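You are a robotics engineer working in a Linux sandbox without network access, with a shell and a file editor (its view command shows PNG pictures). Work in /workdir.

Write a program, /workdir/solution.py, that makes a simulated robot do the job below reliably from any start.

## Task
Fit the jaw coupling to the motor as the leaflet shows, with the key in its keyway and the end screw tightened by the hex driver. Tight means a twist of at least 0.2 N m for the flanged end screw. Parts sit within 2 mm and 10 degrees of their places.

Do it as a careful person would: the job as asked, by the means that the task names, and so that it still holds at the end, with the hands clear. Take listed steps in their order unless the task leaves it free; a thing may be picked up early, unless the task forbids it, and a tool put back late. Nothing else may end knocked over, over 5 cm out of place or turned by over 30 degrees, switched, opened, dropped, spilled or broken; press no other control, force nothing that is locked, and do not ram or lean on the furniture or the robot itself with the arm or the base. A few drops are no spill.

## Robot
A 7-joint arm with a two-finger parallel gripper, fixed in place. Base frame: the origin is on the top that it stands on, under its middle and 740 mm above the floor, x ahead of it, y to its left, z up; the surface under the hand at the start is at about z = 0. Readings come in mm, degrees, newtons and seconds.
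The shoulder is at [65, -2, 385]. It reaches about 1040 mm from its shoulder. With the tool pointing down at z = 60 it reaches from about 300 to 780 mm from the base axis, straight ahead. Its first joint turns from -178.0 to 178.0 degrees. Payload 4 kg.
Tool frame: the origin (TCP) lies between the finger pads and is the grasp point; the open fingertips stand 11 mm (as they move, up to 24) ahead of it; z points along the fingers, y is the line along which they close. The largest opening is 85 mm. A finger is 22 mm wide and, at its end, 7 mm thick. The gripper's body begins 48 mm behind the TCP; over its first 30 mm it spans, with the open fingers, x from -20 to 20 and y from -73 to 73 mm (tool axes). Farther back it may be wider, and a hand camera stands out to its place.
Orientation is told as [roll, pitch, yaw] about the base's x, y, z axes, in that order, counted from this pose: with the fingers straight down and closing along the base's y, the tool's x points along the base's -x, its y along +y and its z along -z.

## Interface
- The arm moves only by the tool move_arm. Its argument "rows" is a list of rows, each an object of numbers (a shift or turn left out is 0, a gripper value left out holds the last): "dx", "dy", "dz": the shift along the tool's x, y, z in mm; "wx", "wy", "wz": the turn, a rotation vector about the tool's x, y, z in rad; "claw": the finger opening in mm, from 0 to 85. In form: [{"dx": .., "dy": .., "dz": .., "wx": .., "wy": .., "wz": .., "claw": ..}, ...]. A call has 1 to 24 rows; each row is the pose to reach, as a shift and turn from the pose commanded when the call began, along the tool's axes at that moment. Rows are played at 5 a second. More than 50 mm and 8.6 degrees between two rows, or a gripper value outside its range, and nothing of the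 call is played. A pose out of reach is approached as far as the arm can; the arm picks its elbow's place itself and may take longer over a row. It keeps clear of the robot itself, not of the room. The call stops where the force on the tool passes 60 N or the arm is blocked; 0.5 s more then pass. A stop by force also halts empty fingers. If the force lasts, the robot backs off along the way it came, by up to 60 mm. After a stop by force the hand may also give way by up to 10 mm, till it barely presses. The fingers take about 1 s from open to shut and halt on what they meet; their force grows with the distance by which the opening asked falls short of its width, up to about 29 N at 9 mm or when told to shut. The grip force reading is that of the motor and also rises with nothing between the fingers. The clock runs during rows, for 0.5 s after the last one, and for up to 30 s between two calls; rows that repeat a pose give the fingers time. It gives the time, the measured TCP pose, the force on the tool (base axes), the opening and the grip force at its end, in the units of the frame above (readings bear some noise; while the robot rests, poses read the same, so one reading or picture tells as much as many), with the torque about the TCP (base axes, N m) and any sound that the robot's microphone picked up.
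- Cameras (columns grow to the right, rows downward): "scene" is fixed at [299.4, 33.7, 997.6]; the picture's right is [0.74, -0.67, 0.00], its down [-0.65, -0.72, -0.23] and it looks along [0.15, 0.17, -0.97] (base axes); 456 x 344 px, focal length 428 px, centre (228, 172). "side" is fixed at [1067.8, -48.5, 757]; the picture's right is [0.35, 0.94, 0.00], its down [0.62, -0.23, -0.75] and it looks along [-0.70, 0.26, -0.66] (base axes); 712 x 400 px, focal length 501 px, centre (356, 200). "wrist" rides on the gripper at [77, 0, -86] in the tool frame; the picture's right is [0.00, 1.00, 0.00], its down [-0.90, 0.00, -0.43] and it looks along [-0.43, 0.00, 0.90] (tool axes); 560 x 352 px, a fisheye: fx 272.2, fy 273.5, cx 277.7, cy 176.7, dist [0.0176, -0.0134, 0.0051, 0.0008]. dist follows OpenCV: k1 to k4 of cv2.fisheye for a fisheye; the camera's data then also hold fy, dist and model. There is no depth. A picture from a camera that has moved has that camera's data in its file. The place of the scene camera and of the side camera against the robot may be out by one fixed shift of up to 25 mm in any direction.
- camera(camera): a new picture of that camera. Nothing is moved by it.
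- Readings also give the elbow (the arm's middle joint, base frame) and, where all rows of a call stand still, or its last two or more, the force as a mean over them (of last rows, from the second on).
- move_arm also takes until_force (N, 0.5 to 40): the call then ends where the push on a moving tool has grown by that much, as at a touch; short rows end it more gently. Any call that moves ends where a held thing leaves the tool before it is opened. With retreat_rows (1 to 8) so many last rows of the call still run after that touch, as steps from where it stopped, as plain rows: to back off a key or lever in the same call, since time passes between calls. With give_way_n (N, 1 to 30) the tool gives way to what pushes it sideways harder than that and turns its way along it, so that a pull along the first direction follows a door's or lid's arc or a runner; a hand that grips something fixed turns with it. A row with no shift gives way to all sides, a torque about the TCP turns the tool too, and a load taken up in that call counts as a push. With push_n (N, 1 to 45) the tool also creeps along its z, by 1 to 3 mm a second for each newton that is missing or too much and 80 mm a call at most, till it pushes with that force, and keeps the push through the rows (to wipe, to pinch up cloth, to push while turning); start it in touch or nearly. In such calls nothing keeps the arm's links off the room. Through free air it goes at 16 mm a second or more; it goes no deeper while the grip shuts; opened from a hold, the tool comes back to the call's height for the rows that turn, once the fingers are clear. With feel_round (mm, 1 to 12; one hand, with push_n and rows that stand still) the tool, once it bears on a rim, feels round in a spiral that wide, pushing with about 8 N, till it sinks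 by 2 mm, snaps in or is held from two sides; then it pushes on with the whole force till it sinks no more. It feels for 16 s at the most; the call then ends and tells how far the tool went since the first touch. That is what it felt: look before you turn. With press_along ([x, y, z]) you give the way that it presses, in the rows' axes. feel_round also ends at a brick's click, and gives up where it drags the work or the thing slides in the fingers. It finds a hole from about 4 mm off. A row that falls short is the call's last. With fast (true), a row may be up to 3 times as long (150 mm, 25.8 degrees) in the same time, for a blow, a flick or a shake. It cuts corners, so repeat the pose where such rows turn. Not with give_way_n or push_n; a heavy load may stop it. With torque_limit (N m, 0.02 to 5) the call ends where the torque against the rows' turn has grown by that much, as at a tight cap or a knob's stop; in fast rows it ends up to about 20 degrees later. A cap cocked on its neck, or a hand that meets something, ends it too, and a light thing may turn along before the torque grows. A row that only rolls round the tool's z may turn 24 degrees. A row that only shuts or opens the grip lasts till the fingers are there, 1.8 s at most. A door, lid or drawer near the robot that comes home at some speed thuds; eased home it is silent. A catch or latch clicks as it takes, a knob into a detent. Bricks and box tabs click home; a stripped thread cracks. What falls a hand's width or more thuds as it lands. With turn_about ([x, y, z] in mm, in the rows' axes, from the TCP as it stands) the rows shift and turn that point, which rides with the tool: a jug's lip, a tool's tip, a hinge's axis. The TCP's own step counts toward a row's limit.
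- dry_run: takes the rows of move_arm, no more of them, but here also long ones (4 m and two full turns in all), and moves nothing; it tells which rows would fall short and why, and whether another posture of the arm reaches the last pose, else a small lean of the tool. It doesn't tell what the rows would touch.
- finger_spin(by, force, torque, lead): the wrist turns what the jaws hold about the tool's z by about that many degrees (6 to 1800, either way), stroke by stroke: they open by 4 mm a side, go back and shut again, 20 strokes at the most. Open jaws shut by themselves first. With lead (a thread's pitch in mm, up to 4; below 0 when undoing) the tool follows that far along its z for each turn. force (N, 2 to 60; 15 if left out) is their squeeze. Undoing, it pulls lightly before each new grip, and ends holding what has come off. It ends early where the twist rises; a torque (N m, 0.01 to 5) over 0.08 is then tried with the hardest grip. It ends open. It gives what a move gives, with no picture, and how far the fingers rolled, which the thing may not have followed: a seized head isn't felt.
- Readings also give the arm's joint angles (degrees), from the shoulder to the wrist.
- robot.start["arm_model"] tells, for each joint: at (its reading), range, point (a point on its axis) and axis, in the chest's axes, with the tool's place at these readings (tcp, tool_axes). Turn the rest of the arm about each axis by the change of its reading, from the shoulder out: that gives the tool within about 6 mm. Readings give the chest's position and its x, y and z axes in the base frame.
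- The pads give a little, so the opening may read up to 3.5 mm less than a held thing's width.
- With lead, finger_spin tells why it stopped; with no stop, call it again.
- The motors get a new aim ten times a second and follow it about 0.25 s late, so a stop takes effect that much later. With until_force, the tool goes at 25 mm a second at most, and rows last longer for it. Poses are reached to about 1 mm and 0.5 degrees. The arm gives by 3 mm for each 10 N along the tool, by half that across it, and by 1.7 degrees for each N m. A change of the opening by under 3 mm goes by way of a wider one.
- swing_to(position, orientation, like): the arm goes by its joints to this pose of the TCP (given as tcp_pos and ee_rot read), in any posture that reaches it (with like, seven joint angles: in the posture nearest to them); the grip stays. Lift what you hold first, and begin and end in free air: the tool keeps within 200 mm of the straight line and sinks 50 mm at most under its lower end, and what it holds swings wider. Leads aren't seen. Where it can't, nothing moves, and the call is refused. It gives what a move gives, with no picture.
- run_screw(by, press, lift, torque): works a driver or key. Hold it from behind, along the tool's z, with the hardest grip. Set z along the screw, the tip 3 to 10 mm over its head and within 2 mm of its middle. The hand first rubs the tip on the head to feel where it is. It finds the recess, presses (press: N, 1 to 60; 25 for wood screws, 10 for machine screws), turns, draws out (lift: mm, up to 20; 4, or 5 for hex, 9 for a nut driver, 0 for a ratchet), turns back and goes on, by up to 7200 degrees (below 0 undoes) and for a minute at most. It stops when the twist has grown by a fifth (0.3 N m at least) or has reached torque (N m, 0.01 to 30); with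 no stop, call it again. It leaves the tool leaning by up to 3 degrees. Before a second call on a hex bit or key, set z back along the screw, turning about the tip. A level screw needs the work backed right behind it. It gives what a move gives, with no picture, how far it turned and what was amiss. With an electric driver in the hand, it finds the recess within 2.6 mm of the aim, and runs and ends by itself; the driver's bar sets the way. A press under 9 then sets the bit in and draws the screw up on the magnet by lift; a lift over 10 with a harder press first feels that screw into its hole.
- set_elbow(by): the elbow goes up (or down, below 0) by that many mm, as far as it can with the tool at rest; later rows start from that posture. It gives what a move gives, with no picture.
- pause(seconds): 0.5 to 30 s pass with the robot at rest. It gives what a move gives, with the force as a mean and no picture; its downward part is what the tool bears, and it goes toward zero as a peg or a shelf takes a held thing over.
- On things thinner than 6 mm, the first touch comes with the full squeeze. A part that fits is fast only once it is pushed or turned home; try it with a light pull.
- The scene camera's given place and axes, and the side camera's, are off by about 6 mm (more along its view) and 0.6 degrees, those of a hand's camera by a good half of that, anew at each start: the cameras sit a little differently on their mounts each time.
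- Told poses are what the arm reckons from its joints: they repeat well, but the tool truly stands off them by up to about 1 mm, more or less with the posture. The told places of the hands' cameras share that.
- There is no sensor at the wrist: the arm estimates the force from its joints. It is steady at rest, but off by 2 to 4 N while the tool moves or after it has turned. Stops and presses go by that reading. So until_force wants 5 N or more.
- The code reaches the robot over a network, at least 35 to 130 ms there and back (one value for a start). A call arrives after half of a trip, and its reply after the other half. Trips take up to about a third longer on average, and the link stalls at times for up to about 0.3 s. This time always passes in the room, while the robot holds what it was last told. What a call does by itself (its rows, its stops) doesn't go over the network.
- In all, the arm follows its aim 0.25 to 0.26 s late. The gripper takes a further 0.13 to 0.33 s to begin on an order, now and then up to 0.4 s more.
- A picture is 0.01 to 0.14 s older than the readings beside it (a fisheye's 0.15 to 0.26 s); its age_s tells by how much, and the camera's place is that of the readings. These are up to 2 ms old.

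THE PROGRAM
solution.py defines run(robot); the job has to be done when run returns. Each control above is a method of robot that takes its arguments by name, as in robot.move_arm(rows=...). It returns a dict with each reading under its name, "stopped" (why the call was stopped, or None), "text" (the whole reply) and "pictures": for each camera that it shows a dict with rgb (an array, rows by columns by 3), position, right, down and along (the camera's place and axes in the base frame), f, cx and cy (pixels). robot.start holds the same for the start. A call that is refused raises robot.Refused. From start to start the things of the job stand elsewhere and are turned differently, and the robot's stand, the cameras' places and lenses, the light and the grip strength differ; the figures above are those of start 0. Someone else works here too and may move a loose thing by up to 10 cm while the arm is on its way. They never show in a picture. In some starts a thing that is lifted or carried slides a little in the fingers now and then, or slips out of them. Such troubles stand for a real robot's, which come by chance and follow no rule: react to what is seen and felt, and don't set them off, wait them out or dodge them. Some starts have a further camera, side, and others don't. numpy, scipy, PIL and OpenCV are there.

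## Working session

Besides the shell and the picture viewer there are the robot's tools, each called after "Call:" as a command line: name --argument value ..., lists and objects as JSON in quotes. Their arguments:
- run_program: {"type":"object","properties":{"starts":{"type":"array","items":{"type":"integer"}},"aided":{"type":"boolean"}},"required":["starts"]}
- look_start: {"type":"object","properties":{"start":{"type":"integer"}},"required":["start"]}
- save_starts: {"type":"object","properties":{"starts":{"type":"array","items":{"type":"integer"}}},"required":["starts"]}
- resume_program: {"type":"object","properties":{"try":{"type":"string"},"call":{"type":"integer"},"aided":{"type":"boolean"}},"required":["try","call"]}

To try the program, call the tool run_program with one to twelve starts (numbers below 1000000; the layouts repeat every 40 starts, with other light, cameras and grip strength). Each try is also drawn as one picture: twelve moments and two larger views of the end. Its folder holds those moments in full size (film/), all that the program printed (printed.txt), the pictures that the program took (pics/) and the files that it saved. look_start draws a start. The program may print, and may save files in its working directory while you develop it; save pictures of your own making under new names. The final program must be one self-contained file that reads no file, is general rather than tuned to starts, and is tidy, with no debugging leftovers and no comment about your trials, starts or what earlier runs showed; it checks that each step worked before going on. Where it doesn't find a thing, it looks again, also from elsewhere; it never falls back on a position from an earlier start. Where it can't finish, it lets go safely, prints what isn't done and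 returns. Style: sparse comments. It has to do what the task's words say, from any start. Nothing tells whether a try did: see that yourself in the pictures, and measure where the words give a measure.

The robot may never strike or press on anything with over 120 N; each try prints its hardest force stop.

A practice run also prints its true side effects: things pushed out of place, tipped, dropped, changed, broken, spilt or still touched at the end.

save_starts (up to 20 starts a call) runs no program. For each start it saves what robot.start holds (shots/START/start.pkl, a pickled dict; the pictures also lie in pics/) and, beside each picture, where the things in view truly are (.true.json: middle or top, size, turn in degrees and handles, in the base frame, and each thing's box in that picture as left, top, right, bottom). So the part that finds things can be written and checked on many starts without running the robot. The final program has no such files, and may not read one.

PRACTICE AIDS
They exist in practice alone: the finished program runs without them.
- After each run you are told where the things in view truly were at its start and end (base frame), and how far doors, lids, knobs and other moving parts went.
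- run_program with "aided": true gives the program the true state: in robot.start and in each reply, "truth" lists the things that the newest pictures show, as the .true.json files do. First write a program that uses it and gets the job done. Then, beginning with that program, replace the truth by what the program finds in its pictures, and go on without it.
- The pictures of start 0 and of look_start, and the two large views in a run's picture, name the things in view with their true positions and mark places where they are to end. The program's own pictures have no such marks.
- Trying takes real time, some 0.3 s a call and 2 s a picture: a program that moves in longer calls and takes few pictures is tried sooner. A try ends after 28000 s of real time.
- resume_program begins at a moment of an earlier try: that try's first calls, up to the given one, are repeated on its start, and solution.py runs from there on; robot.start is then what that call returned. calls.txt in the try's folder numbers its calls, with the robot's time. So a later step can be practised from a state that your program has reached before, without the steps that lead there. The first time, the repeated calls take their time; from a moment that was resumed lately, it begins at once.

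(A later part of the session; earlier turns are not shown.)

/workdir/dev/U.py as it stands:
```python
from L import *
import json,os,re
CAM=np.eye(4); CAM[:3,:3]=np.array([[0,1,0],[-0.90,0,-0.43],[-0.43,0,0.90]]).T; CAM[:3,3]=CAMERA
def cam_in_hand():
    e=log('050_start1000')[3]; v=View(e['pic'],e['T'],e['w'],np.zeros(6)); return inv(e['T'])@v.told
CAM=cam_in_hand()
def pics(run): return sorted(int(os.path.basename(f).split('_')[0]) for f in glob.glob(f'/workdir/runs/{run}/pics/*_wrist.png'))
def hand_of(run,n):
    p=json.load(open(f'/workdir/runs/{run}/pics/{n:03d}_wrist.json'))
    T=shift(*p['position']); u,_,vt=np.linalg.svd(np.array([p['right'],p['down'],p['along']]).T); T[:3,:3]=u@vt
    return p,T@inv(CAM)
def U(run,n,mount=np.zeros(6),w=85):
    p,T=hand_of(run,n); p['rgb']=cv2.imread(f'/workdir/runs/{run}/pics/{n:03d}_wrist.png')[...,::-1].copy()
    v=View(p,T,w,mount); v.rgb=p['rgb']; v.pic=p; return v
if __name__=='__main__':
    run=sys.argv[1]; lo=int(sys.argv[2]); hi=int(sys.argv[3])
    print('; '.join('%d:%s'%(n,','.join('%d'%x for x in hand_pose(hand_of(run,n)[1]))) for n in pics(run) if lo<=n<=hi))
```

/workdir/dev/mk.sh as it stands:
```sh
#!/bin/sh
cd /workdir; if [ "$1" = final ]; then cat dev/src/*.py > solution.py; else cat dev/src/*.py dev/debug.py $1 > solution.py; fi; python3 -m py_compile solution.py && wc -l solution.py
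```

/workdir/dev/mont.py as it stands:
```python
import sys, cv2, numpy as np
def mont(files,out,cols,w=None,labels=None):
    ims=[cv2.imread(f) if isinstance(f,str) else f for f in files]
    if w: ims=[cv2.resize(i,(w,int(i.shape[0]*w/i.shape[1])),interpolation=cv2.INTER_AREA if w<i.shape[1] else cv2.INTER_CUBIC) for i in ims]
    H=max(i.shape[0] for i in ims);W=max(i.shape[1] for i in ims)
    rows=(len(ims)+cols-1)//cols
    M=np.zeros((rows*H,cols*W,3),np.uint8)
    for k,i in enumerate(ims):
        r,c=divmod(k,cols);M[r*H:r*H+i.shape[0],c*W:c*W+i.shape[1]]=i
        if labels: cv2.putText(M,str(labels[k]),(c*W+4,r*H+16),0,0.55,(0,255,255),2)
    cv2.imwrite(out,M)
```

```bash
cd /workdir/dev; cat src/8_job.py src/9_screw.py; cat debug.py
```

```text
# ---------------------------------------------------------------- fitting the parts

NUDGES = [(0, 0), (0, 0), (0.7, 0), (-0.7, 0), (0, 0.7), (0, -0.7), (1.4, 0), (-1.4, 0), (0.8, 1.2), (-0.8, -1.2)]


class Fitter(Hands):
    def motor_in(self, view):
        """The motor's pose as this view has it, which takes up the arm's own error in this posture."""
        T = self.where[MOTOR]
        return slid(T, *fit(MOTOR, [view], lambda x, v: slid(T, *x), [1.5, 1.5, 0.4, 1], others=self.in_front(view, MOTOR)))

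    def best_seat(self, part, hold):
        """The merit and the turn of the best way to seat a part that is held so."""
        best = (None, None)
        spins = np.arange(0, 360, part.period) if part.period else np.arange(0, 360, 30) - hand_pose(inv(hold))[3]
        for spin in spins if tilt_of(hold) > 160 else ():
            pose = pose_for(self.where[MOTOR] @ upright(0, part.seat[0], part.release, spin), hold)
            if reachable(pose) and reachable(raised(pose, 60)):
                merit = 2 * min(self.gap(pose, part.grip[2] + part.ease, part.shape), 1.5) - awkward(pose)
                if best[0] is None or merit > best[0]:
                    best = merit, spin
        return best

    def insert(self, part):
        spin, motor = self.best_seat(part, self.hold)[1], self.where[MOTOR]
        if spin is None:
            self.lay_down()
            raise Trouble(f'the {part.name} sits askew in the fingers')

        def at(z, aside=(0, 0)):
            pose = pose_for(motor @ upright(0, part.seat[0], z, spin), self.hold)
            return pose + np.r_[rotated(aside, pose[3]), 0, 0, 0]

        self.travel(at(part.entry + 30))
        motor = self.motor_in(self.inspect_hold())
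        for aside in NUDGES:
            self.move(at(part.entry + 4), 0.4)
            motor = self.motor_in(self.inspect_hold())
            self.move(at(part.entry + 2, aside), 0.2)
            for _ in range(2):
                self.feel(at(part.release - 3 * (part.release == part.seat[1]), aside), 7, step=1.2)
                foot = (self.arm.T @ self.hold)[2, 3] - motor[2, 3]
                if foot < part.release + 2:
                    self.let_go(part.ease)
                    self.rise(45)
                    return
                if foot > part.entry - 2:
                    break
            self.rise(part.entry + 4 - min(foot, part.entry))
        self.lay_down()
        if part is SHAFT_KEY:
            self.check_hub()
        raise Trouble(f'the {part.name} does not go into its place')

    def check_hub(self):
        """A key that misses its keyway may turn the hub, which then has to be fitted anew."""
        askew = self.offset_of(MOTOR_HUB, [v for v in self.round_motor() if v])[1]
        if abs(askew) > 2.5:
            self.where[HUB], self.astray = self.where[HUB] @ turn(Z, askew), MOTOR_HUB
            self.fitted -= {MOTOR_HUB}

    def offset_of(self, part, views):
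        """How far above its seat the views have the part, how far it is turned, and how well that fits."""
        motors, others = {v: self.motor_in(v) for v in views}, self.others(part.shape)

        def place(x, v):
            return motors[v] @ upright(0, part.seat[0], part.seat[1] + x[0], x[1])

        def value(x):
            return np.mean([agreement(part.shape, [v], place(x, v)[None], others)[0] for v in views])

        turns = (0, -6, 6, -12, 12, -18, 18, -24, 24) if part is MOTOR_HUB else (0,)
        rough = np.array(max(product(np.arange(-2, 20.0), turns), key=value))
        x = rough + fit(part.shape, views, lambda x, v: place(rough + x, v), [1, 3 if part is MOTOR_HUB else 0.01], (2, 1.5, 1.2), others)
        return x[0], x[1], value(x)

    def keyway_filled(self, view):
        """Empty, the keyway is dark; the end of the key, level with the shaft's, is as bright as that."""
        motor = self.motor_in(view)
        spots = at_height(square(1.2) + [0, SHAFT_KEY.seat[0]], SHAFT_TOP), at_height(polygon(6.3, 4, 45) * [1, 0.8], SHAFT_TOP)
        key, shaft = (np.median(View.sample(view.planes, view.project(apply(motor, points)))[:, 0]) for points in spots)
        return 0.72 < key / shaft < 1.4

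    def is_home(self, part):
        """Looks from all sides whether the part sits in its place, and notes it there if so."""
        around = self.round_motor()
        views = [v for v in around if v]
        above, askew, match = self.offset_of(part, views)
        there = np.mean([self.keyway_filled(v) for v in views]) > 0.6 if part is SHAFT_KEY else match > 0.42
        if not there or above > part.play or abs(askew) > 2.5:
            return False
        self.where[part.shape], self.astray = self.where[MOTOR] @ upright(0, *part.seat), None
        self.before = around, dict(self.where)
        self.fitted |= {part}
        return True

    def mount(self, part):
        if part is SHAFT_KEY and MOTOR_HUB not in self.fitted:
            self.mount(MOTOR_HUB)
        if not self.held:
            if part.shape not in self.where:
                self.search(part)
            if part is self.astray and self.is_home(part):
                return
            self.fetch(part, lambda hold: self.best_seat(part, hold)[0])
        self.rise(40)
        self.inspect_hold()
        self.insert(part)
        if not self.is_home(part):
            self.lose(part, self.where[part.shape])
            raise Trouble(f'the {part.name} is not in its place')


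# ---------------------------------------------------------------- the hex driver

HEAD, SOCKET, HEAD_HOME, PIVOT = 22.5, 3.7, 152.5, 21
MOTOR_TOP, STAND_TOP, TUBE_TOP = 116.1, 12.0, 34.0


class Job(Fitter):
    entered = None  # where, and at which yaw, the tip last went into the socket

    def tip(self):
        return (self.arm.T @ self.hold)[:3, 3]

    def head(self):
        return apply(self.where[SCREW], HEAD * Z)

    def driver_at(self, tip, yaw, hold=None):
        """The hand pose at that yaw that holds the driver upright with its tip there."""
        hold = self.hold if hold is None else hold
        return pose_for(upright(*tip, yaw - hand_pose(inv(hold))[3]), hold)

    def driver_tilt(self, hold=None):
        return self.driver_at((0, 0, 0), 0, hold)[4]

    def pivot(self):
        """The point of the driver that lies between the fingertips, about which it turns in them."""
        return pinch_of(self.hold, PIVOT)

    def slide(self):
        """How far the handle has slid out of the fingers."""
        return self.pivot()[2] - HEX_DRIVER.grip[0]

    def twist(self, angle, push=6):
        tip, yaw = self.tip(), self.arm.pose[3]
        turns = np.linspace(0, angle, int(abs(angle) / 7) + 2)[1:]
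        self.arm.play([self.driver_at(tip, yaw + a) for a in turns], push_n=push, press_along=(-self.arm.T[2, :3]).tolist())
        self.check_hold()

    def fit_lean(self, view, T):
        """Sets the hold from the picture, for a driver whose tip is known to be where T has it."""
        axes = upright(*T[:3, 3], self.arm.pose[3])
        poses = np.array([axes @ turn(Y, a) @ inv(axes) @ T for a in sorted(np.arange(-14, 14.1, 0.25), key=abs)])
        off_pads = np.array([abs(apply(hold, pinch_of(hold, PIVOT))[0]) for hold in inv(view.hand) @ poses])
        T = poses[(agreement(DRIVER, [view], poses, self.others()) - 0.02 * (off_pads - 6).clip(0)).argmax()]
        lean = fit(DRIVER, [view], lambda x, v: T @ turn([*x, 0], 1), [0.7, 0.7], (5, 3, 2, 1.5), self.others())
        self.hold = self.taken = inv(view.hand) @ T @ turn([*lean, 0], 1)

    def sight_tip(self):
        """Finds the end of the shank in a new picture, its height being known unless it has slid far; gives the picture."""
        view = self.arm.look()
        self.check_hold()
        T = view.hand @ self.hold
        axes = upright(*apply(T, self.pivot()), self.arm.pose[3])

        def leaning(T, leans):
            poses = np.array([axes @ turn([*lean, 0], 1) @ inv(axes) @ T for lean in leans])
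            ends = agreement(DRIVER_TIP, [view], poses) - agreement(DRIVER_TIP, [view], poses @ shift(z=-12))
            return poses, ends - 0.015 * norm(leans * [3, 1], axis=1)

        def likelihood(slide):
            poses, ends = leaning(T @ shift(z=-slide), leans[leans[:, 0] == 0])
            return (ends + 3 * agreement(DRIVER, [view], poses)).max() - 0.006 * slide

        leans = np.array(sorted(product(np.arange(-1.5, 1.6, 0.25), np.arange(-10, 10.1, 0.25)), key=norm))
        slide = max(range(35), key=likelihood)
        poses, ends = leaning(T @ shift(z=-slide * (slide > 14)), leans)
        T = poses[ends.argmax()]
        self.fit_lean(view, slid(T, *fit(DRIVER_TIP, [view], lambda x, v: slid(T, *x), [1, 1])))
        return view

    def touch(self, point, yaw, above):
        """Feels down from above the point; gives the height at which the tip meets something."""
        self.move(self.driver_at(point + above * Z, yaw), 0.5)
        heights = []
        for step in (2, 0.6, 0.6, 0.6):
            if not self.feel(self.driver_at(point - 15 * Z, yaw), 6, step):
                raise Trouble('the tip of the driver finds nothing to touch')
            heights.append(self.tip()[2])
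            self.rise(2.5)
            if len(heights) > 1 and abs(heights[-1] - heights[-2]) < 1:
                break
        return heights[-1]

    def gauge(self, point, yaw, clear):
        """Sets the tip down on a level spot of known height, then sights it that far above; gives the picture."""
        self.travel(self.driver_at(point + (clear + 35) * Z, yaw))
        self.sight_tip()
        self.hold = self.hold @ shift(z=point[2] - self.touch(point, yaw, 45))
        self.move(self.driver_at(point + clear * Z, yaw))
        return self.sight_tip()

    def draw_out(self):
        """Lifts the tip out of the socket, easing it to and fro if it binds."""
        goal = self.tip()[2] + SOCKET + 5
        for angle in (7, -14, 14, -7, 0):
            bound = self.feel(raised(self.arm.pose, goal - self.tip()[2]), 8, step=3)
            if self.tip()[2] > goal - 3:
                return
            if bound:
                self.twist(angle, 1)
        raise Trouble('the driver sticks in the socket')

    def enter(self, head, yaw):
        """Sets the tip down over the socket and turns till it drops in; False if it does not."""
        def inside():
            return self.tip()[2] < head[2] - SOCKET + 1.3

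        self.move(self.driver_at(head + 2.5 * Z, yaw), 0.25)
        self.feel(self.driver_at(head - 6.5 * Z, yaw), 6, step=0.9)
        if not inside():
            any(self.twist(-22, 5) or inside() for _ in range(3))
            self.twist(10, 4)
        if inside():
            self.entered = (head + self.tip()) / 2, yaw
            return True
        self.draw_out()
        return False

    def engage(self, yaw):
        """Finds the tip and the socket anew, by sight and by touch, and sets the one into the other."""
        axis, side = self.where[MOTOR][:3, 3], radial(yaw + 90)
        head = self.motor_in(self.gauge(axis + 38 * side + MOTOR_TOP * Z, yaw, 52))[:3, 3]
        self.move(self.driver_at(head + 168 * Z, yaw))
        head[2] = self.touch(np.r_[head[:2], self.head()[2]] + 3.7 * side, yaw, 7)
        self.where[SCREW][2, 3] = head[2] - HEAD
        if not any(self.enter(head + np.r_[rotated(aside, yaw), 0], yaw) for aside in NUDGES[1:]):
            raise Trouble('the driver does not find the socket')

    def regrip(self, tilt):
        """Slides the fingers down the lightly held handle and leans the hand about it, while the socket keeps the tip in place."""
        driver, slide = self.arm.T @ self.hold, self.slide()
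        self.arm.claw(self.held_width - 4)
        if slide > 8:
            self.arm.play(line(self.arm.pose, self.arm.pose - np.r_[(slide + 4) * driver[:3, 2], 0, 0], 3))
            self.arm.play([raised(self.arm.pose, 0.3 * max(self.arm.force[2] - 3, 0))])
            self.hold = inv(self.arm.T) @ driver
        start, in_hand = self.arm.pose, np.array([0, 0, PIVOT])
        fixed = apply(self.arm.T, in_hand)
        tilts = np.linspace(start[4], tilt, int(abs(tilt - start[4]) / 3) + 2)[1:]
        self.arm.play([np.r_[fixed - apply(hand_frame([0, 0, 0, start[3], t]), in_hand), start[3], t] for t in tilts])
        self.arm.claw(0)
        self.fit_lean(self.arm.look(), driver)
        self.move(self.driver_at(self.tip(), self.arm.pose[3]), 0.7)

    def good_yaw(self, tilt, lead):
        """A yaw over the screw, that far before the one with the most room to turn either way for a hand that leans by tilt."""
        hold = inv(hand_frame([0, 0, HEX_DRIVER.grip[0], 0, tilt]) @ shift(z=-PIVOT))
        yaws = heading(self.head() - SHOULDER) + 180 + np.arange(-160, 161, 10)
        poses = [self.driver_at(self.head(), yaw, hold) for yaw in yaws]
        ok = np.array([reachable(raised(p, -40)) and reachable(raised(p, 40)) and self.gap(p, 32) > 20 for p in poses])
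        return min(yaws[(np.convolve(ok, np.hanning(17), 'same') * ok).argmax()] + lead, yaws[-2])

    def stroke(self):
        """Turns the screw as far as the wrist goes. True once it is so tight that the facets of the handle push the pads apart."""
        rises = 0
        while rises < 2 and to_polar(self.arm.pose)[3] > -105:
            width = self.arm.width
            self.twist(-10 if rises else -40)
            rises += self.arm.width > width + 0.25
        self.where[SCREW][2, 3] = min(self.head()[2], self.tip()[2] + SOCKET) - HEAD
        self.twist(14, 3)
        return rises == 2

    def turn_back(self):
        """Draws the driver out and sets it in again, a whole number of flats further back."""
        head = self.tip() + SOCKET * Z
        self.draw_out()
        start, back = self.arm.pose[3], 60 * ((148 - to_polar(self.arm.pose)[3]) // 60)
        if abs(wrap(start + back - self.entered[1])) < 70:
            head[:2] = self.entered[0][:2]
        self.arm.play([self.driver_at(head + 5 * Z, start + a) for a in np.linspace(0, back, int(back / 7.5) + 2)[1:]])
        self.check_hold()
        if not self.enter(head, start + back):
            self.engage(start + back)

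    def take_driver(self):
        if self.held and not (-20 < self.driver_tilt() < 55 and self.pivot()[2] > 70):
            self.lay_down()
        if not self.held:
            tilts = 0, -10, 10, 16, 22, 28, 34, 40, -46, -52
            self.fetch(HEX_DRIVER, lambda hold: 0.0 if -11 < self.driver_tilt(hold) < 46 else None, tilts)
            self.rise(50)

    def tighten(self):
        self.take_driver()
        self.engage(self.good_yaw(self.driver_tilt(), 20))
        for _ in range(20):
            if abs(self.driver_tilt()) > 4 or self.slide() > 8:
                self.regrip(0)
            if self.stroke():
                self.draw_out()
                if self.head()[2] > HEAD_HOME + 2:
                    raise Trouble('the end screw stops short of its seat')
                return
            self.turn_back()
        raise Trouble('the end screw does not get tight')

    def yaw_at_stand(self, tilt):
        """The best yaw for setting the driver into its stand with a hand that leans by that much, or None."""
        pinch = apply(self.where[STAND], (HEX_DRIVER.grip[0] + 4) * Z)
        poses = sorted((np.r_[apply(hand_frame([*pinch, yaw, tilt]), -PIVOT * Z), yaw, tilt] for yaw in range(0, 360, 5)), key=awkward)
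        return next((p[3] for p in poses if reachable(p) and reachable(raised(p, 50)) and self.gap(p, 40) > 10), None)

    def put_back(self):
        self.take_driver()
        if STAND not in self.where:
            raise Trouble('the stand is not to be seen')
        if self.yaw_at_stand(self.driver_tilt()) is None:
            tilts = [t for t in range(0, 45, 4) if all(self.yaw_at_stand(t + d) is not None for d in (-3, 0, 3))]
            if not tilts:
                raise Trouble('the stand is out of reach')
            self.engage(self.good_yaw(tilts[0], 60))
            self.twist(-45)  # feeling for the socket may have eased the screw
            self.twist(14, 3)
            self.regrip(tilts[0])
            self.draw_out()
        yaw, stand = self.yaw_at_stand(self.driver_tilt()), self.where[STAND]
        if yaw is None:
            raise Trouble('the driver sits askew in the fingers')
        beside = stand[:3, 3] + STAND_TOP * Z + radial(yaw + 90) * (-17 if radial(yaw + 90) @ stand[:3, 0] > 0 else 17)
        self.travel(self.driver_at(beside + 65 * Z, yaw))
        if self.stand_moved([self.arm.look()]):
            raise Trouble('the stand has been moved')
        view = self.gauge(beside, yaw, 30)
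        stand = slid(stand, *fit(STAND, [view], lambda x, v: slid(stand, *x), [1.5, 1.5, 0.5], others=self.in_front(view, STAND)))
        if not any(self.sink(apply(stand, TUBE_TOP * Z) + np.r_[1.3 * rotated(aside, yaw), 0], yaw) for aside in NUDGES[1:]):
            raise Trouble('the driver does not go back into its stand')
        self.let_go(12)
        self.where[DRIVER] = stand @ shift(z=4)
        self.rise(65)
        if not self.follow(HEX_DRIVER, [self.arm.look()]):
            self.lose(HEX_DRIVER, stand)
            raise Trouble('the driver has not stayed in its stand')

    def sink(self, mouth, yaw):
        """Lowers the tip into the stand's tube; False if it does not go down to the bottom."""
        self.move(self.driver_at(np.r_[mouth[:2], max(self.tip()[2], TUBE_TOP + 3)], yaw), 0.5)
        self.move(self.driver_at(mouth + 3 * Z, yaw), 0.3)
        for _ in range(3):
            self.feel(self.driver_at(mouth - 33 * Z, yaw), 7, step=2)
            if self.tip()[2] < 9:
                return True
            if self.tip()[2] > TUBE_TOP - 4:
                break
        self.rise(TUBE_TOP + 5 - self.tip()[2])
        return False

    def recover(self):
        """Takes the empty hand up from where a step went wrong, in another posture of the arm if need be."""
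        try:
            self.retreat(30)
        except Trouble:
            self.arm.unwind(to_polar(self.arm.pose)[1])

    def insist(self, step):
        """Does the step, again if it goes wrong; gives the trouble that remains, or None."""
        troubles = []
        while len(troubles) < 14 and sum(not isinstance(trouble, Slip) for trouble in troubles) < 6:
            try:
                if troubles and not self.held:
                    self.recover()
                return step()
            except Exception as trouble:
                troubles.append(trouble)
                print(f'Trouble: {trouble}.')
        return troubles[-1]

    def stand_clear(self):
        """Puts down what the hand holds and takes the hand up out of the way."""
        if self.held is HEX_DRIVER:
            self.insist(self.put_back)
        if self.held:
            self.lay_down()
        self.rise(FREE_AIR)


def run(robot):
    job = Job(robot)
    steps = [('find the motor and the parts', job.survey),
             ('fit the motor hub', partial(job.mount, MOTOR_HUB)),
             ('put the key in its keyway', partial(job.mount, SHAFT_KEY)),
             ('put in the end screw', partial(job.mount, END_SCREW)),
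             ('tighten the end screw', job.tighten),
             ('put the driver back in its stand', job.put_back),
             ('fit the spider', partial(job.mount, COUPLING_SPIDER)),
             ('fit the pump hub', partial(job.mount, PUMP_HUB))]
    left = []
    for i, (name, step) in enumerate(steps):
        if job.insist(step) is None:
            continue
        left.append(name)
        if step != job.put_back or job.held and job.insist(job.lay_down):
            left += [name for name, _ in steps[i + 1:]]
            break
    job.insist(job.stand_clear)
    print(f'Not done: {"; ".join(left)}.' if left else 'The coupling is fitted and the end screw is tight.')


# ---- development logging
import pickle,builtins,traceback,functools
np.set_printoptions(precision=2,suppress=True,linewidth=200)
print=lambda *a:(builtins.print(*a),dbg(*a))
OUT=open('dbg.txt','w'); LOG=[]; STATE={'truth':{},'calls':0,'t':0,'ctx':[]}
def dbg(*a): builtins.print('%4d %5.0f'%(STATE['calls'],STATE['t']),'  '*len(STATE['ctx']),*a,file=OUT,flush=True)
TRUE={'motor hub':('motor hub',19.5),'key':('shaft key',12),'end screw':('flanged end screw',11.25),'spider':('coupling spider',7.5),'pump hub':('pump hub',19.5),'hex driver':('hex driver',67)}
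class Spy:
    def __init__(s,r): s._r=r; s.start=r.start; s.Refused=r.Refused
    def __getattr__(s,n):
        f=getattr(s._r,n)
        def g(**k):
            r=f(**k); STATE['calls']+=1; STATE['t']=r.get('t',STATE['t'])
            if n=='camera':
                STATE['truth']={t['name']:t for t in r.get('truth') or []}; STATE['pic']=r['pictures']['wrist']
            if r.get('stopped') and 'as much as was asked' not in r['stopped']: dbg('STOP',n,r['stopped'][:150],r.get('tcp_pos'),r.get('ft_force'),r.get('width'))
            if n=='dry_run' and 'row' in str(r.get('would fall short')): dbg('DRY',r['text'][:130])
            for key in r:
                if 'sound' in key or 'heard' in key: dbg('SOUND',key,r[key])
            return r
        return g
def err(part,T):
    n,h=TRUE[part.name]; t=STATE['truth'].get(n)
    if not t or T is None: return '-'
    d=apply(T,[0,0,h])-t['centre']; d=turn(Z,-JOB.arm.pose[3])[:3,:3]@d
    return 'err%s yaw%.0f tilt %.0f/%s'%(d.round(1),wrap(heading(T[:3,0])-t['yaw'],part.period) if part.period else 0,angle_between(T[:3,2],Z),t['tilt'])
def short(x):
    if isinstance(x,Part): return x.name
    if isinstance(x,Grasp): return 'grasp(%s w%d o%d)'%(to_polar(pose_for(JOB.where[x.part.shape],x.hold)).round() if hasattr(x,'part') else '',x.width,x.opening)
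    if isinstance(x,np.ndarray): return str(x[:3,3].round(1))+' y%.0f'%heading(x[:3,0]) if x.shape==(4,4) else str(x.round(1))
    if isinstance(x,(list,tuple)): return '('+','.join(short(i) for i in x)+')'
    if isinstance(x,float): return '%.2f'%x
    if isinstance(x,View): return 'v'
    return '' if callable(x) else str(x)
def trace(cls,name,after=None,enter=False):
    if not hasattr(cls,name): return
    f=getattr(cls,name)
    def g(self,*a,**k):
        if enter: dbg(name,*map(short,a))
        STATE['ctx'].append(name+':'+next((p.name for p in a if isinstance(p,Part)),''))
        try: r=f(self,*a,**k)
        except Trouble as e:
            STATE['ctx'].pop()
            if not hasattr(e,'seen'): e.seen=1; dbg('TROUBLE in',name,e)
            raise
        except Exception as e:
            STATE['ctx'].pop()
            if not hasattr(e,'seen'): e.seen=1; dbg('CRASH',traceback.format_exc()[-500:])
            raise
        STATE['ctx'].pop()
        if after: dbg('<'+name,after(self,r,*a))
        return r
    setattr(cls,name,g)
_note=Arm.note
def note(self,reply):
    _note(self,reply); self.twist=float(self.T[:3,2]@reply['ft_torque'])
Arm.note=note
_look=Arm.look
def look(self):
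    v=_look(self)
    LOG.append(dict(joints=self.joints.copy(),ctx=list(STATE['ctx']),pic=STATE['pic'],T=self.T.copy(),w=self.width,truth=STATE['truth'],mount=self.mount.copy(),call=STATE['calls'],
        where={n:JOB.where[s].copy() for n,s in globals().items() if isinstance(s,Shape) and s in JOB.where},held=JOB.held and JOB.held.name,hold=None if JOB.hold is None else JOB.hold.copy()))
    return v
Arm.look=look
trace(Job,'survey',lambda s,r:'mount %s motor %s '%(s.arm.mount,short(s.where[MOTOR]))+' '.join('%s %s;'%(p.name,short(s.where.get(p.shape))) for p in (*PARTS,HEX_DRIVER)))
trace(Job,'mount',None,True)
for n in ('set_aside','search','put_down','tighten','put_back','regrip','run_down','insert','engage','take_again','lay_down','turn_back'): trace(Job,n,None,True)
trace(Job,'grip',lambda s,r,p,g:'%s polar %s w %.1f/%d'%(r,to_polar(s.arm.pose).round(),s.arm.width,g.opening))
trace(Job,'follow',lambda s,r,p,v:'#%d %s %s'%(len(LOG)-1,r,err(p,s.where.get(p.shape))))
trace(Job,'inspect_hold',lambda s,r,*a:'#%d hold %s pitch %.1f %s a%.2f'%(len(LOG)-1,s.hold[:3,3],np.degrees(np.arctan2(s.hold[0,2],-s.hold[2,2])),err(s.held,s.arm.T@s.hold),agreement(s.held.shape,[r],(r.hand@s.hold)[None],s.others())[0]))
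trace(Job,'motor_in',lambda s,r,v:turn(Z,-s.arm.pose[3])[:3,:3]@(r-s.where[MOTOR])[:3,3] if s.held else '')
trace(Job,'twist',lambda s,r,*a:'%s tip %s rel %.0f w %.1f t7 %.2f F %s'%(a,s.tip(),to_polar(s.arm.pose)[3],s.arm.width,s.arm.twist,s.arm.force))
trace(Job,'enter',lambda s,r,h,y:'%s head %s tip %s'%(r,h,s.tip()))
trace(Job,'offset_of',lambda s,r,p,v:short(r)+' '+str([(t['centre'],t['yaw'],t['tilt']) for k,t in STATE['truth'].items() if k==TRUE[p.name][0]]))
trace(Job,'regrip',lambda s,r,t:'tilt %.1f hold %s %s'%(s.driver_tilt(),s.hold[:3,3],err(s.held,s.arm.T@s.hold)))
trace(Job,'touch',lambda s,r,p,*a:'%.1f for %.1f'%(r,p[2]))
trace(Job,'examine',lambda s,r,p,*a:'#%d %s %s'%(len(LOG)-1,r,err(p,s.where.get(p.shape))))
trace(Job,'feel',lambda s,r,p,*a:'%s left %s foot %s F %s'%(r,(s.arm.pose-p)[:3],(s.arm.T@JOB.hold)[2,3].round(1) if JOB.held else '',s.arm.force))
_init=Job.__init__
def init(self,robot):
    global JOB; JOB=self; _init(self,robot)
Job.__init__=init
_run=run
def run(robot):
    try: _run(Spy(robot))
    except Exception as e: dbg(traceback.format_exc()); builtins.print('ENDED',repr(e))
    finally: pickle.dump(LOG,open('log.pkl','wb'))
trace(Job,'sight_tip',lambda s,r,*a:'#%d hold %s %s'%(len(LOG)-1,s.hold[:3,3],err(s.held,s.arm.T@s.hold)))
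trace(Job,'examine_motor',lambda s,r,p:'#%d %s %s true %s'%(len(LOG)-1,r,err(p,s.where.get(p.shape)),[(apply(inv(s.where[MOTOR]),t['centre']).round(),t['tilt']) for k,t in STATE['truth'].items() if k==TRUE[p.name][0]]))
trace(Job,'is_home',lambda s,r,p:r); trace(Job,'odd_grasp',lambda s,r,p,T,m:(m,r and to_polar(pose_for(T,r.hold)).round(),r and round(r.width),r and round(r.merit))); trace(Job,'newly_on_motor',lambda s,r,p,v:err(p,r)); trace(Job,'round_motor',lambda s,r:'#%d %s'%(len(LOG)-1,[int(bool(v)) for v in r]))
trace(Arm,'unwind',None,True)
trace(Job,'draw_clear',lambda s,r,p,T:(r,to_polar(s.arm.pose).round()))
trace(Job,'examine_foot',lambda s,r,p:'#%d %s %s true %s'%(len(LOG)-1,r,err(p,s.where.get(p.shape)),[(apply(inv(s.where[MOTOR]),t['centre']).round(),t['tilt']) for e in LOG[-8:] for k,t in e['truth'].items() if k==TRUE[p.name][0]][:1]))
```

```bash
cd /workdir/dev; ./mk.sh /workdir/dev/x_foot.py
```

```text
2190 solution.py
```

Call:
run_program --starts '[0,36,3,14,21,28]' --aided true

```text
start 0: the program ran to its end; ended at 1074 s after 848 calls; force stops 0; side effects: none; picture: runs/053_start0/film.png
truly, at the start (base frame, mm): motor hub middle [679.0, 181.0, 20.0], turned -7.0 degrees; shaft key middle [606.0, 124.0, 12.0], turned -127.0 degrees; coupling spider middle [467.0, 309.0, 8.0], turned -19.0 degrees; pump hub middle [265.0, 246.0, 20.0], turned -143.0 degrees; flanged end screw middle [749.0, 365.0, 11.0], turned -80.0 degrees; leaflet middle [440.0, 540.0, 133.0], turned -5.0 degrees
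truly, at the end (base frame, mm): motor hub middle [679.0, 181.0, 20.0], turned -7.0 degrees; shaft key middle [372.0, 285.0, 12.0], turned -150.0 degrees; coupling spider middle [467.0, 309.0, 8.0], turned -19.0 degrees; pump hub middle [265.0, 246.0, 20.0], turned -143.0 degrees; flanged end screw middle [511.0, 4.0, 11.0], turned -31.0 degrees; hex driver middle [864.0, 217.0, 71.0], turned -15.0 degrees; parts block middle [811.0, 231.0, 17.0], turned -15.0 degrees; leaflet middle [440.0, 540.0, 133.0], turned -5.0 degrees

start 36: the program ran to its end; ended at 1040 s after 836 calls; force stops 0; side effects: none; picture: runs/053_start36/film.png
truly, at the start (base frame, mm): motor hub middle [406.0, 395.0, 20.0], turned -75.0 degrees; shaft key middle [575.0, 128.0, 12.0], turned 152.0 degrees; coupling spider middle [565.0, 388.0, 8.0], turned -160.0 degrees; pump hub middle [295.0, 360.0, 20.0], turned -129.0 degrees; flanged end screw middle [708.0, 311.0, 11.0], turned 130.0 degrees; leaflet middle [416.0, 567.0, 133.0], turned 5.0 degrees
truly, at the end (base frame, mm): motor hub middle [406.0, 395.0, 20.0], turned -75.0 degrees; shaft key middle [363.0, 131.0, 3.0], turned 104.0 degrees; coupling spider middle [565.0, 388.0, 8.0], turned -160.0 degrees; pump hub middle [295.0, 360.0, 20.0], turned -129.0 degrees; flanged end screw middle [490.0, 41.0, 11.0], turned -31.0 degrees; hex driver middle [782.0, 189.0, 71.0], turned 27.0 degrees; parts block middle [733.0, 163.0, 17.0], turned 27.0 degrees; leaflet middle [416.0, 567.0, 133.0], turned 5.0 degrees

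start 3: the program ran to its end; ended at 642 s after 443 calls; force stops 0; side effects: none; picture: runs/053_start3/film.png
truly, at the start (base frame, mm): motor hub middle [686.0, 221.0, 20.0], turned -139.0 degrees; shaft key middle [541.0, 14.0, 12.0], turned 15.0 degrees; coupling spider middle [382.0, 134.0, 8.0], turned 83.0 degrees; pump hub middle [419.0, 279.0, 20.0], turned 52.0 degrees; flanged end screw middle [449.0, 0.0, 11.0], turned 71.0 degrees; lid middle [495.0, -467.0, 153.0], turned -120.0 degrees; penetrating oil can middle [495.0, -467.0, 81.0], turned -120.0 degrees; hex driver middle [396.0, 0.0, 71.0], turned -145.0 degrees
truly, at the end (base frame, mm): motor hub middle [686.0, 221.0, 20.0], turned -139.0 degrees; shaft key middle [515.0, 92.0, 3.0], turned -133.0 degrees; coupling spider middle [382.0, 134.0, 8.0], turned 83.0 degrees; pump hub middle [419.0, 279.0, 20.0], turned 52.0 degrees; flanged end screw middle [449.0, 0.0, 11.0], turned 71.0 degrees; hex driver middle [396.0, 0.0, 71.0], turned -145.0 degrees; parts block middle [441.0, 31.0, 17.0], turned -145.0 degrees; leaflet middle [755.0, -26.0, 133.0], turned -138.0 degrees
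Trouble: the key lies where the hand cannot take it.
Trouble: the key lies where the hand cannot take it.
Trouble: the key lies where the hand cannot take it.
Trouble: the key lies where the hand cannot take it.
Trouble: the key lies where the hand cannot take it.
Trouble: the key lies where the hand cannot take it.

start 14: the program ran to its end; ended at 1112 s after 901 calls; force stops 4, the hardest at 60 N; side effects: none; picture: runs/053_start14/film.png
truly, at the start (base frame, mm): motor hub middle [559.0, 79.0, 20.0], turned -16.0 degrees; shaft key middle [498.0, -5.0, 12.0], turned 58.0 degrees; coupling spider middle [693.0, 271.0, 8.0], turned 79.0 degrees; pump hub middle [637.0, 396.0, 20.0], turned -43.0 degrees; flanged end screw middle [301.0, 77.0, 11.0], turned -157.0 degrees; hex driver middle [293.0, 149.0, 71.0], turned -131.0 degrees; parts block middle [330.0, 190.0, 17.0], turned -131.0 degrees; leaflet middle [759.0, -40.0, 133.0], turned -140.0 degrees
truly, at the end (base frame, mm): motor hub middle [559.0, 79.0, 20.0], turned -16.0 degrees; shaft key middle [425.0, 202.0, 11.0], turned 103.0 degrees; coupling spider middle [693.0, 271.0, 8.0], turned 79.0 degrees; pump hub middle [637.0, 396.0, 20.0], turned -43.0 degrees; flanged end screw middle [301.0, 77.0, 11.0], turned -157.0 degrees; hex driver middle [293.0, 149.0, 71.0], turned -131.0 degrees; parts block middle [330.0, 190.0, 17.0], turned -131.0 degrees; leaflet middle [759.0, -40.0, 133.0], turned -140.0 degrees
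Trouble: the way is blocked.
Trouble: the way is blocked.
Trouble: the way is blocked.
Trouble: the way is blocked.
Trouble: the key lies where the hand cannot take it.
Trouble: the key lies where the hand cannot take it.

start 21: the program ran to its end; ended at 1077 s after 866 calls; force stops 4, the hardest at 85 N; side effects: none; picture: runs/053_start21/film.png
truly, at the start (base frame, mm): motor hub middle [685.0, 332.0, 20.0], turned -123.0 degrees; shaft key middle [413.0, 210.0, 12.0], turned -73.0 degrees; coupling spider middle [756.0, 254.0, 8.0], turned -110.0 degrees; pump hub middle [658.0, 99.0, 20.0], turned -11.0 degrees; flanged end screw middle [371.0, 137.0, 11.0], turned 35.0 degrees; hex driver middle [433.0, 1.0, 71.0], turned -107.0 degrees; parts block middle [450.0, 54.0, 17.0], turned -107.0 degrees
truly, at the end (base frame, mm): motor hub middle [685.0, 332.0, 20.0], turned -123.0 degrees; shaft key middle [485.0, 357.0, 12.0], turned -150.0 degrees; coupling spider middle [756.0, 254.0, 8.0], turned -110.0 degrees; pump hub middle [658.0, 99.0, 20.0], turned -11.0 degrees; flanged end screw middle [394.0, 257.0, 11.0], turned 61.0 degrees; hex driver middle [433.0, 1.0, 71.0], turned -107.0 degrees; parts block middle [450.0, 54.0, 17.0], turned -107.0 degrees; leaflet middle [754.0, -92.0, 133.0], turned -147.0 degrees
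Trouble: the key slipped out of the fingers.
Trouble: the key slipped out of the fingers.

start 28: the program ran to its end; ended at 1045 s after 828 calls; force stops 0; side effects: none; picture: runs/053_start28/film.png
truly, at the start (base frame, mm): motor hub middle [346.0, 269.0, 20.0], turned -63.0 degrees; shaft key middle [478.0, 142.0, 12.0], turned 47.0 degrees; coupling spider middle [658.0, 162.0, 8.0], turned -39.0 degrees; pump hub middle [723.0, 416.0, 20.0], turned 134.0 degrees; flanged end screw middle [370.0, 36.0, 11.0], turned -16.0 degrees; hex driver middle [357.0, -19.0, 71.0], turned -134.0 degrees; parts block middle [395.0, 21.0, 17.0], turned -134.0 degrees; lid middle [495.0, -396.0, 153.0], turned -120.0 degrees; leaflet middle [787.0, 9.0, 133.0], turned -151.0 degrees; penetrating oil can middle [495.0, -396.0, 81.0], turned -120.0 degrees
truly, at the end (base frame, mm): motor hub middle [346.0, 269.0, 20.0], turned -63.0 degrees; shaft key middle [389.0, 147.0, 3.0], turned -172.0 degrees; coupling spider middle [658.0, 162.0, 8.0], turned -39.0 degrees; pump hub middle [723.0, 416.0, 20.0], turned 134.0 degrees; flanged end screw middle [328.0, 447.0, 11.0], turned -147.0 degrees; hex driver middle [357.0, -19.0, 71.0], turned -134.0 degrees; parts block middle [395.0, 21.0, 17.0], turned -134.0 degrees; leaflet middle [787.0, 9.0, 133.0], turned -151.0 degrees
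Trouble: the end screw slipped out of the fingers.
```

```bash
cd /workdir; for s in 0 36 3 14 21 28; do echo "== $s"; grep -E "DROP|drop failed|REGAINED|GAVE|CRASH|examine_foot|draw_clear|STOP|TROUBLE" runs/053_start$s/dbg.txt | sed 's/array//g; s/  */ /g' | cut -c1-170 | head -40; done
```

```text
== 0
 155 200 DROP key 193 65
 222 285 REGAINED key
 269 347 DROP key 168 62
 341 435 REGAINED key
 416 534 DROP end screw 237 63
 648 831 REGAINED end screw
 694 889 DROP key 160 64
 773 972 <examine_foot #142 True err[0.6 0.5 0.5] yaw-11 tilt 90/90 true [(([-62., 23., 11.]), 90)]
 822 1039 REGAINED key
== 36
 127 160 DROP key 240 67
 150 203 <draw_clear (True, ([ 408., 16., 105., -106., 45.]))
 208 270 REGAINED key
 279 358 DROP key 329 67
 358 438 <examine_foot #75 True err[ 1.1 -0.7 0.7] yaw-9 tilt 90/90 true [(([ 55., -38., 11.]), 90)]
 405 493 REGAINED key
 525 650 DROP end screw 289 68
 640 798 REGAINED end screw
 688 858 DROP key 167 66
 810 1007 REGAINED key
== 3
 128 153 DROP key 305 62
 223 257 <examine_foot #51 True err[-0.6 0.5 0.5] yaw-1 tilt 90/90 true [(([ 38., -57., 11.]), 90)]
 270 321 REGAINED key
 316 377 DROP key 22 63
 331 396 <draw_clear (False, ([468., 15., 159., 79., 12.]))
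 361 439 <draw_clear (False, ([456., 14., 158., 78., 12.]))
 361 439 TROUBLE in set_aside the key lies where the hand cannot take it
 374 472 <draw_clear (False, ([466., 13., 159., 78., 12.]))
 374 472 TROUBLE in set_aside the key lies where the hand cannot take it
 387 505 <draw_clear (False, ([465., 13., 159., 79., 12.]))
 387 505 TROUBLE in set_aside the key lies where the hand cannot take it
 400 538 <draw_clear (False, ([465., 13., 159., 78., 12.]))
 400 538 TROUBLE in set_aside the key lies where the hand cannot take it
 413 572 <draw_clear (False, ([466., 13., 159., 79., 12.]))
 413 572 TROUBLE in set_aside the key lies where the hand cannot take it
 426 604 <draw_clear (False, ([467., 13., 159., 79., 12.]))
 426 604 TROUBLE in set_aside the key lies where the hand cannot take it
 426 604 GAVE UP key
== 14
 131 159 DROP key 316 67
 274 317 <examine_foot #63 True err[0.5 0.8 0.3] yaw-1 tilt 90/90 true [(([ 57., -52., 11.]), 90)]
 280 331 STOP move_arm stopped in row 6: the force on the tool passed its limit at 60 N (the readings are from after the stop); the commanded pose is now the measured one
 280 331 TROUBLE in grip the way is blocked
 281 332 <draw_clear (False, ([411., 30., 161., -17., -30.]))
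 385 457 <examine_foot #90 True err[0.2 1.3 0.4] yaw-1 tilt 90/90 true [(([ 57., -52., 11.]), 90)]
 391 472 STOP move_arm stopped in row 6: the force on the tool passed its limit at 60 N (the readings are from after the stop); the commanded pose is now the measured one
 391 472 TROUBLE in grip the way is blocked
 397 478 STOP move_arm stopped in row 6: the force on the tool passed its limit at 60 N (the readings are from after the stop); the commanded pose is now the measured one
 397 478 TROUBLE in grip the way is blocked
 398 479 <draw_clear (False, ([413., 30., 162., -15., -30.]))
 487 576 <examine_foot #114 True err[0.2 0.9 0.4] yaw-1 tilt 90/90 true [(([ 57., -52., 11.]), 90)]
 487 576 <draw_clear (False, ([ 417., 21., 167., -150., 12.]))
 493 591 STOP move_arm stopped in row 6: the force on the tool passed its limit at 60 N (the readings are from after the stop); the commanded pose is now the measured one
 493 591 TROUBLE in grip the way is blocked
 494 592 <draw_clear (False, ([414., 30., 163., -15., -30.]))
 494 592 <draw_clear (False, ([414., 30., 163., -15., -30.]))
 660 792 <examine_foot #155 True err[0. 1.2 0.4] yaw-2 tilt 90/90 true [(([ 57., -52., 11.]), 90)]
 660 792 <draw_clear (False, ([ 416., 21., 167., -150., 12.]))
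 823 987 <examine_foot #195 True err[67.2 4.2 -7.7] yaw31 tilt 90/90 true [(([ 57., -52., 11.]), 90)]
 823 987 <draw_clear (False, ([ 417., 21., 168., -150., 12.]))
 823 987 <draw_clear (False, ([ 417., 21., 168., -150., 12.]))
 823 987 TROUBLE in set_aside the key lies where the hand cannot take it
 884 1070 TROUBLE in set_aside the key lies where the hand cannot take it
 884 1070 GAVE UP key
== 21
 130 162 STOP move_arm stopped in row 3: the held thing left the tool; the commanded pose is now the measured one [543.6, 124.4, 46.3] [-0.8, -1.1, -0.1] 0.0
 131 163 drop failed the key slipped out of the fingers
 224 263 <examine_foot #51 True err[-0.4 -0.1 0. ] yaw15 tilt 90/90 true [(([57., 27., 11.]), 90)]
 253 313 STOP move_arm stopped in row 6: the held thing left the tool; the commanded pose is now the measured one [422.4, 287.8, 27.9] [1.3, -1.1, 1.4] 0.0
 253 313 TROUBLE in feel the key slipped out of the fingers
 285 349 REGAINED key
 355 435 STOP move_arm stopped in row 3: the force on the tool passed its limit at 73 N (the readings are from after the stop); the commanded pose is now the measured one
 357 437 STOP move_arm stopped in row 2: the force on the tool passed its limit at 63 N (the readings are from after the stop); the commanded pose is now the measured one
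 359 439 STOP move_arm stopped in row 2: the force on the tool passed its limit at 65 N (the readings are from after the stop); the commanded pose is now the measured one
 361 441 STOP move_arm stopped in row 2: the force on the tool passed its limit at 85 N (the readings are from after the stop); the commanded pose is now the measured one
 362 442 drop failed the arm does not get to its goal
 367 446 REGAINED key
 370 451 STOP move_arm stopped in row 8: the held thing left the tool; the commanded pose is now the measured one [424.6, 218.6, 226.2] [-1.2, -0.7, -1.0] 0.0
 371 452 TROUBLE in put_down the key slipped out of the fingers
 428 520 REGAINED key
 478 582 DROP end screw 298 70
 561 694 <draw_clear (True, ([453., 37., 112., 113., 0.]))
 652 811 REGAINED end screw
 700 874 DROP key 238 67
 795 974 <examine_foot #158 True err[-0.2 0.2 0.3] yaw2 tilt 90/90 true [(([-48., -57., 11.]), 90)]
 840 1043 REGAINED key
== 28
 129 160 DROP key 21 65
 180 232 <draw_clear (True, ([452., 12., 112., 78., -30.]))
 215 270 REGAINED key
 262 329 DROP key 21 65
 285 368 <draw_clear (True, ([412., 17., 106., 28., -30.]))
 304 401 <draw_clear (True, ([449., 12., 113., 78., -30.]))
 337 439 REGAINED key
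 493 632 DROP end screw 9 61
 609 772 TROUBLE in inspect_hold the end screw slipped out of the fingers
 610 773 STOP move_arm stopped in row 1: the held thing left the tool; the commanded pose is now the measured one [416.4, 369.3, 84.7] [1.4, 0.6, 0.0] 0.0
 669 845 REGAINED end screw
 717 901 DROP key 351 63
 770 978 <draw_clear (True, ([ 438., 14., 111., -104., 45.]))
 802 1011 REGAINED key
```

```bash
cd /workdir; sed -n '/ 274  /,/ 281  /p' runs/053_start14/dbg.txt | sed 's/  */ /g' | cut -c1-330 | head -20; echo; sed -n '/ 340  /,/ 367  /p' runs/053_start21/dbg.txt | sed 's/  */ /g' | cut -c1-330 | head; grep STOP runs/053_start21/dbg.txt | cut -c150-330;  grep -m1 survey runs/053_start14/dbg.txt | cut -c1-400; grep -m1 survey runs/053_start21/dbg.txt | cut -c1-400; sed -n 275,283p runs/053_start14/calls.txt | cut -c1-200
```

```text
 274 317 <examine_foot #63 True err[0.5 0.8 0.3] yaw-1 tilt 90/90 true [(array([ 57., -52., 11.]), 90)]
 274 317 set_aside key 
 279 329 <follow #64 True err[ 1.9 -0.8 0.3] yaw0 tilt 90/90
 280 331 STOP move_arm stopped in row 6: the force on the tool passed its limit at 60 N (the readings are from after the stop); the commanded pose is now the measured one [414.2, 207.1, 131.4] [-1.2, -1.1, 1.3] 12.0
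 280 331 TROUBLE in grip the way is blocked
 280 331 Trouble: the way is blocked.
 281 332 set_aside key 

, -0.1] 0.0
 -1.1, 1.4] 0.0
 is now the measured one [506.4, 169.8, 125.8] [-3.1, -5.5, 2.4] 5.9
 is now the measured one [506.1, 169.8, 125.4] [-2.4, -4.0, 2.0] 5.9
 is now the measured one [506.2, 169.7, 125.1] [-3.6, -5.6, 1.5] 5.9
 is now the measured one [506.6, 168.8, 124.6] [-1.4, -6.1, 0.2] 5.9
 -0.7, -1.0] 0.0
 107   131  <survey mount [ 1.41  0.14 -0.19  0.14 -0.1   0.07] motor [501.5 205.7   0. ] y-135 motor hub [558.6  79.    0.1] y-16; pump hub [636.6 397.2   0. ] y77; spider [692.7 271.9   0.6] y19; end screw [300.4  77.8  -0.2] y-0; key [497.3  -3.7   0.1] y62; hex driver [292.7 149.7   4. ] y0;
 107   135  <survey mount [-0.32  3.    1.69  0.31  0.51 -0.29] motor [572.5 205.4   0. ] y-135 motor hub [685.  333.2   0.2] y-123; pump hub [658.   99.5   0. ] y109; spider [755.7 254.8   0.4] y11; end screw [371.5 137.3  -0.3] y-0; key [412.4 210.    0.1] y16; hex driver [433.6   1.2   4. ] y0;
275 321.6 s dry_run
276 327.1 s move_arm
277 328.0 s move_arm
278 329.1 s pause
279 329.2 s camera
280 331.2 s move_arm
281 332.0 s move_arm
282 343.5 s dry_run
283 344.9 s move_arm
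```

```bash
cd /workdir/dev; cat t39.py | head -30; cat t42.py; cat L.py | head -30; ls ../runs/053_start14 ../runs/053_start14/film | head -30
```

```text
from U import *
class Fake:
    def __init__(s,pose): s.pose=pose; s.width=85; s.T=hand_frame(pose)
    def can_follow(s,p): return True
def job_of(run,drop):
    Lg=log(run); e=next(e for e in Lg if 'DRIVER' in e['where'] and 'PUMP' in e['where'] and e['ctx'] and e['ctx'][0].startswith('mount'))
    j=Job.__new__(Job); j.arm=Fake(from_polar([480,10,300,0,0])); j.where={globals()[k]:T for k,T in e['where'].items()}
    j.where[HUB]=j.where[MOTOR]@upright(0,*MOTOR_HUB.seat); j.held=j.hold=None; j.astray=None; j.arm.mount=Lg[-1]['mount']
    return j
if __name__=='__main__':
  for a,f,part,bef,news in (('050_start1000','049_start1000',SHAFT_KEY,(138,142,147,151),[(293,298,302,306),(381,385,389,393),(446,450,454,458),(546,551,555,559),(711,715,719,723),(870,874,878,882)]),
      ('050_start1196','049_start1196',END_SCREW,(195,199,203,208),[(348,352,356,360),(455,459,463,467),(492,496,500,504)])):
    j=job_of(a,part); former=apply(j.where.pop(part.shape),part.shape.middle); M=j.where[MOTOR]
    for ns in news:
        T=rummage(part,[U(f,n,j.arm.mount) for n in ns],[U(f,n,j.arm.mount) for n in bef],M,former,j.others(part.shape))
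        if T is None: print(ns[0],None); continue
        j.where[part.shape]=T; t=time.time()
        gs=[g for g in j.any_grasps(part,T) if j.can_take(part,T,g)]; g=j.odd_grasp(part,T,0.35)
        print(ns[0],apply(inv(M)@T,part.shape.middle).round(1),(inv(M)@T)[:3,2],'usual',len(gs),'odd',g and (pose_for(T,g.hold)[3:].round(),round(g.width),round(g.merit),g.way),'%.0fs'%(time.time()-t))
from t39 import *
j=job_of('050_start1000',0); M=j.where[MOTOR]; Lg=log('050_start1000'); j.bare=bare_spots([V('050_start1000',i) for i in range(14)],M[:3,3])
for x,y,z,a in ((36,-55,8,70),(52,-52,8,-45),(52,-52,8,45),(-50,-49,8,48),(0,-57,8,0),(20,-69,0,0),(-69,10,0,90),(58,0,8,90),(40,55,8,10),(0,69,0,0)):
    T=M@upright(x,y,z,a)@grounded(KEY,turn(Y,90)); j.where[KEY]=T; t=time.time(); ds=sorted(j.draws(SHAFT_KEY,T),key=lambda d:-d[0])
    ok=[d for d in ds[:20] if j.way_out(d[1],0,KEY,inv(hand_frame(d[1]))@T) is not None]
    print((x,y,z,a),len(ds),len(ok),ok and (round(ok[0][0],1),ok[0][1][3:],round(heading(ok[0][2]))),'%.0fs'%(time.time()-t))
import glob,pickle,time,sys
exec(''.join(open(f).read() for f in sorted(glob.glob('/workdir/dev/src/*.py'))))
from mont import mont
np.set_printoptions(precision=2,suppress=True,linewidth=170)
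def load(run,tags=None,mount=np.zeros(6)):
    out=[]
    for tag,pic,T,w,truth in pickle.load(open(f'/workdir/runs/{run}/log.pkl','rb')):
        if tags and tag not in tags: continue
        v=View(pic,T,w,mount); v.tag=tag; v.rgb=pic['rgb']; v.truth={t['name']:t for t in truth or []}; out.append(v)
    return out
def zoom(v,centre,half,size=480,pts=None,gamma=1,col=(0,255,0)):
    k=size/2/half; m=v.project(centre)-half
    im=cv2.warpAffine(np.ascontiguousarray(v.rgb[...,::-1]),np.array([[k,0,-k*m[0]],[0,k,-k*m[1]]]),(size,size),flags=cv2.INTER_CUBIC)
    if gamma!=1: im=(255*(im/255.)**gamma).astype(np.uint8)
    if pts is not None:
        for p in (v.project(pts)-m)*k: cv2.circle(im,(int(round(p[0]*16)),int(round(p[1]*16))),16,col,-1,cv2.LINE_AA,4)
    return im
M0=np.array([1.88,0.43,-3.8,-0.49,0.23,-0.3])
def xload(run,name,w=85):
    pic,(p,R)=pickle.load(open(f'/workdir/runs/{run}_start0/x_{name}.pkl','rb')); T=shift(*p); T[:3,:3]=R
    v=View(pic,T,w,M0); v.rgb=pic['rgb']; v.tag=name; return v
def over(v,shape,T,half,size=480,gamma=1,others=()):
    return zoom(v,apply(T,shape.points.mean(0)),half,size,apply(T,v.edges_of(shape,T,others)[:,:3]),gamma)
BY={p.name:p for p in (*PARTS,HEX_DRIVER)}
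TRUE={'motor hub':('motor hub',19.5),'key':('shaft key',12),'end screw':('flanged end screw',11.25),'spider':('coupling spider',7.5),'pump hub':('pump hub',19.5),'hex driver':('hex driver',67)}
_L={}
def log(run):
    if run not in _L: _L[run]=pickle.load(open(f'/workdir/runs/{run}/log.pkl','rb'))
    return _L[run]
def V(run,i):
../runs/053_start14:
calls.txt
dbg.txt
film
film.png
log.pkl
pics
printed.txt
solution.py

../runs/053_start14/film:
00_0s.png
01_41s.png
02_89s.png
03_137s.png
04_192s.png
05_279s.png
06_345s.png
07_474s.png
08_651s.png
09_818s.png
10_961s.png
11_1112s.png
```

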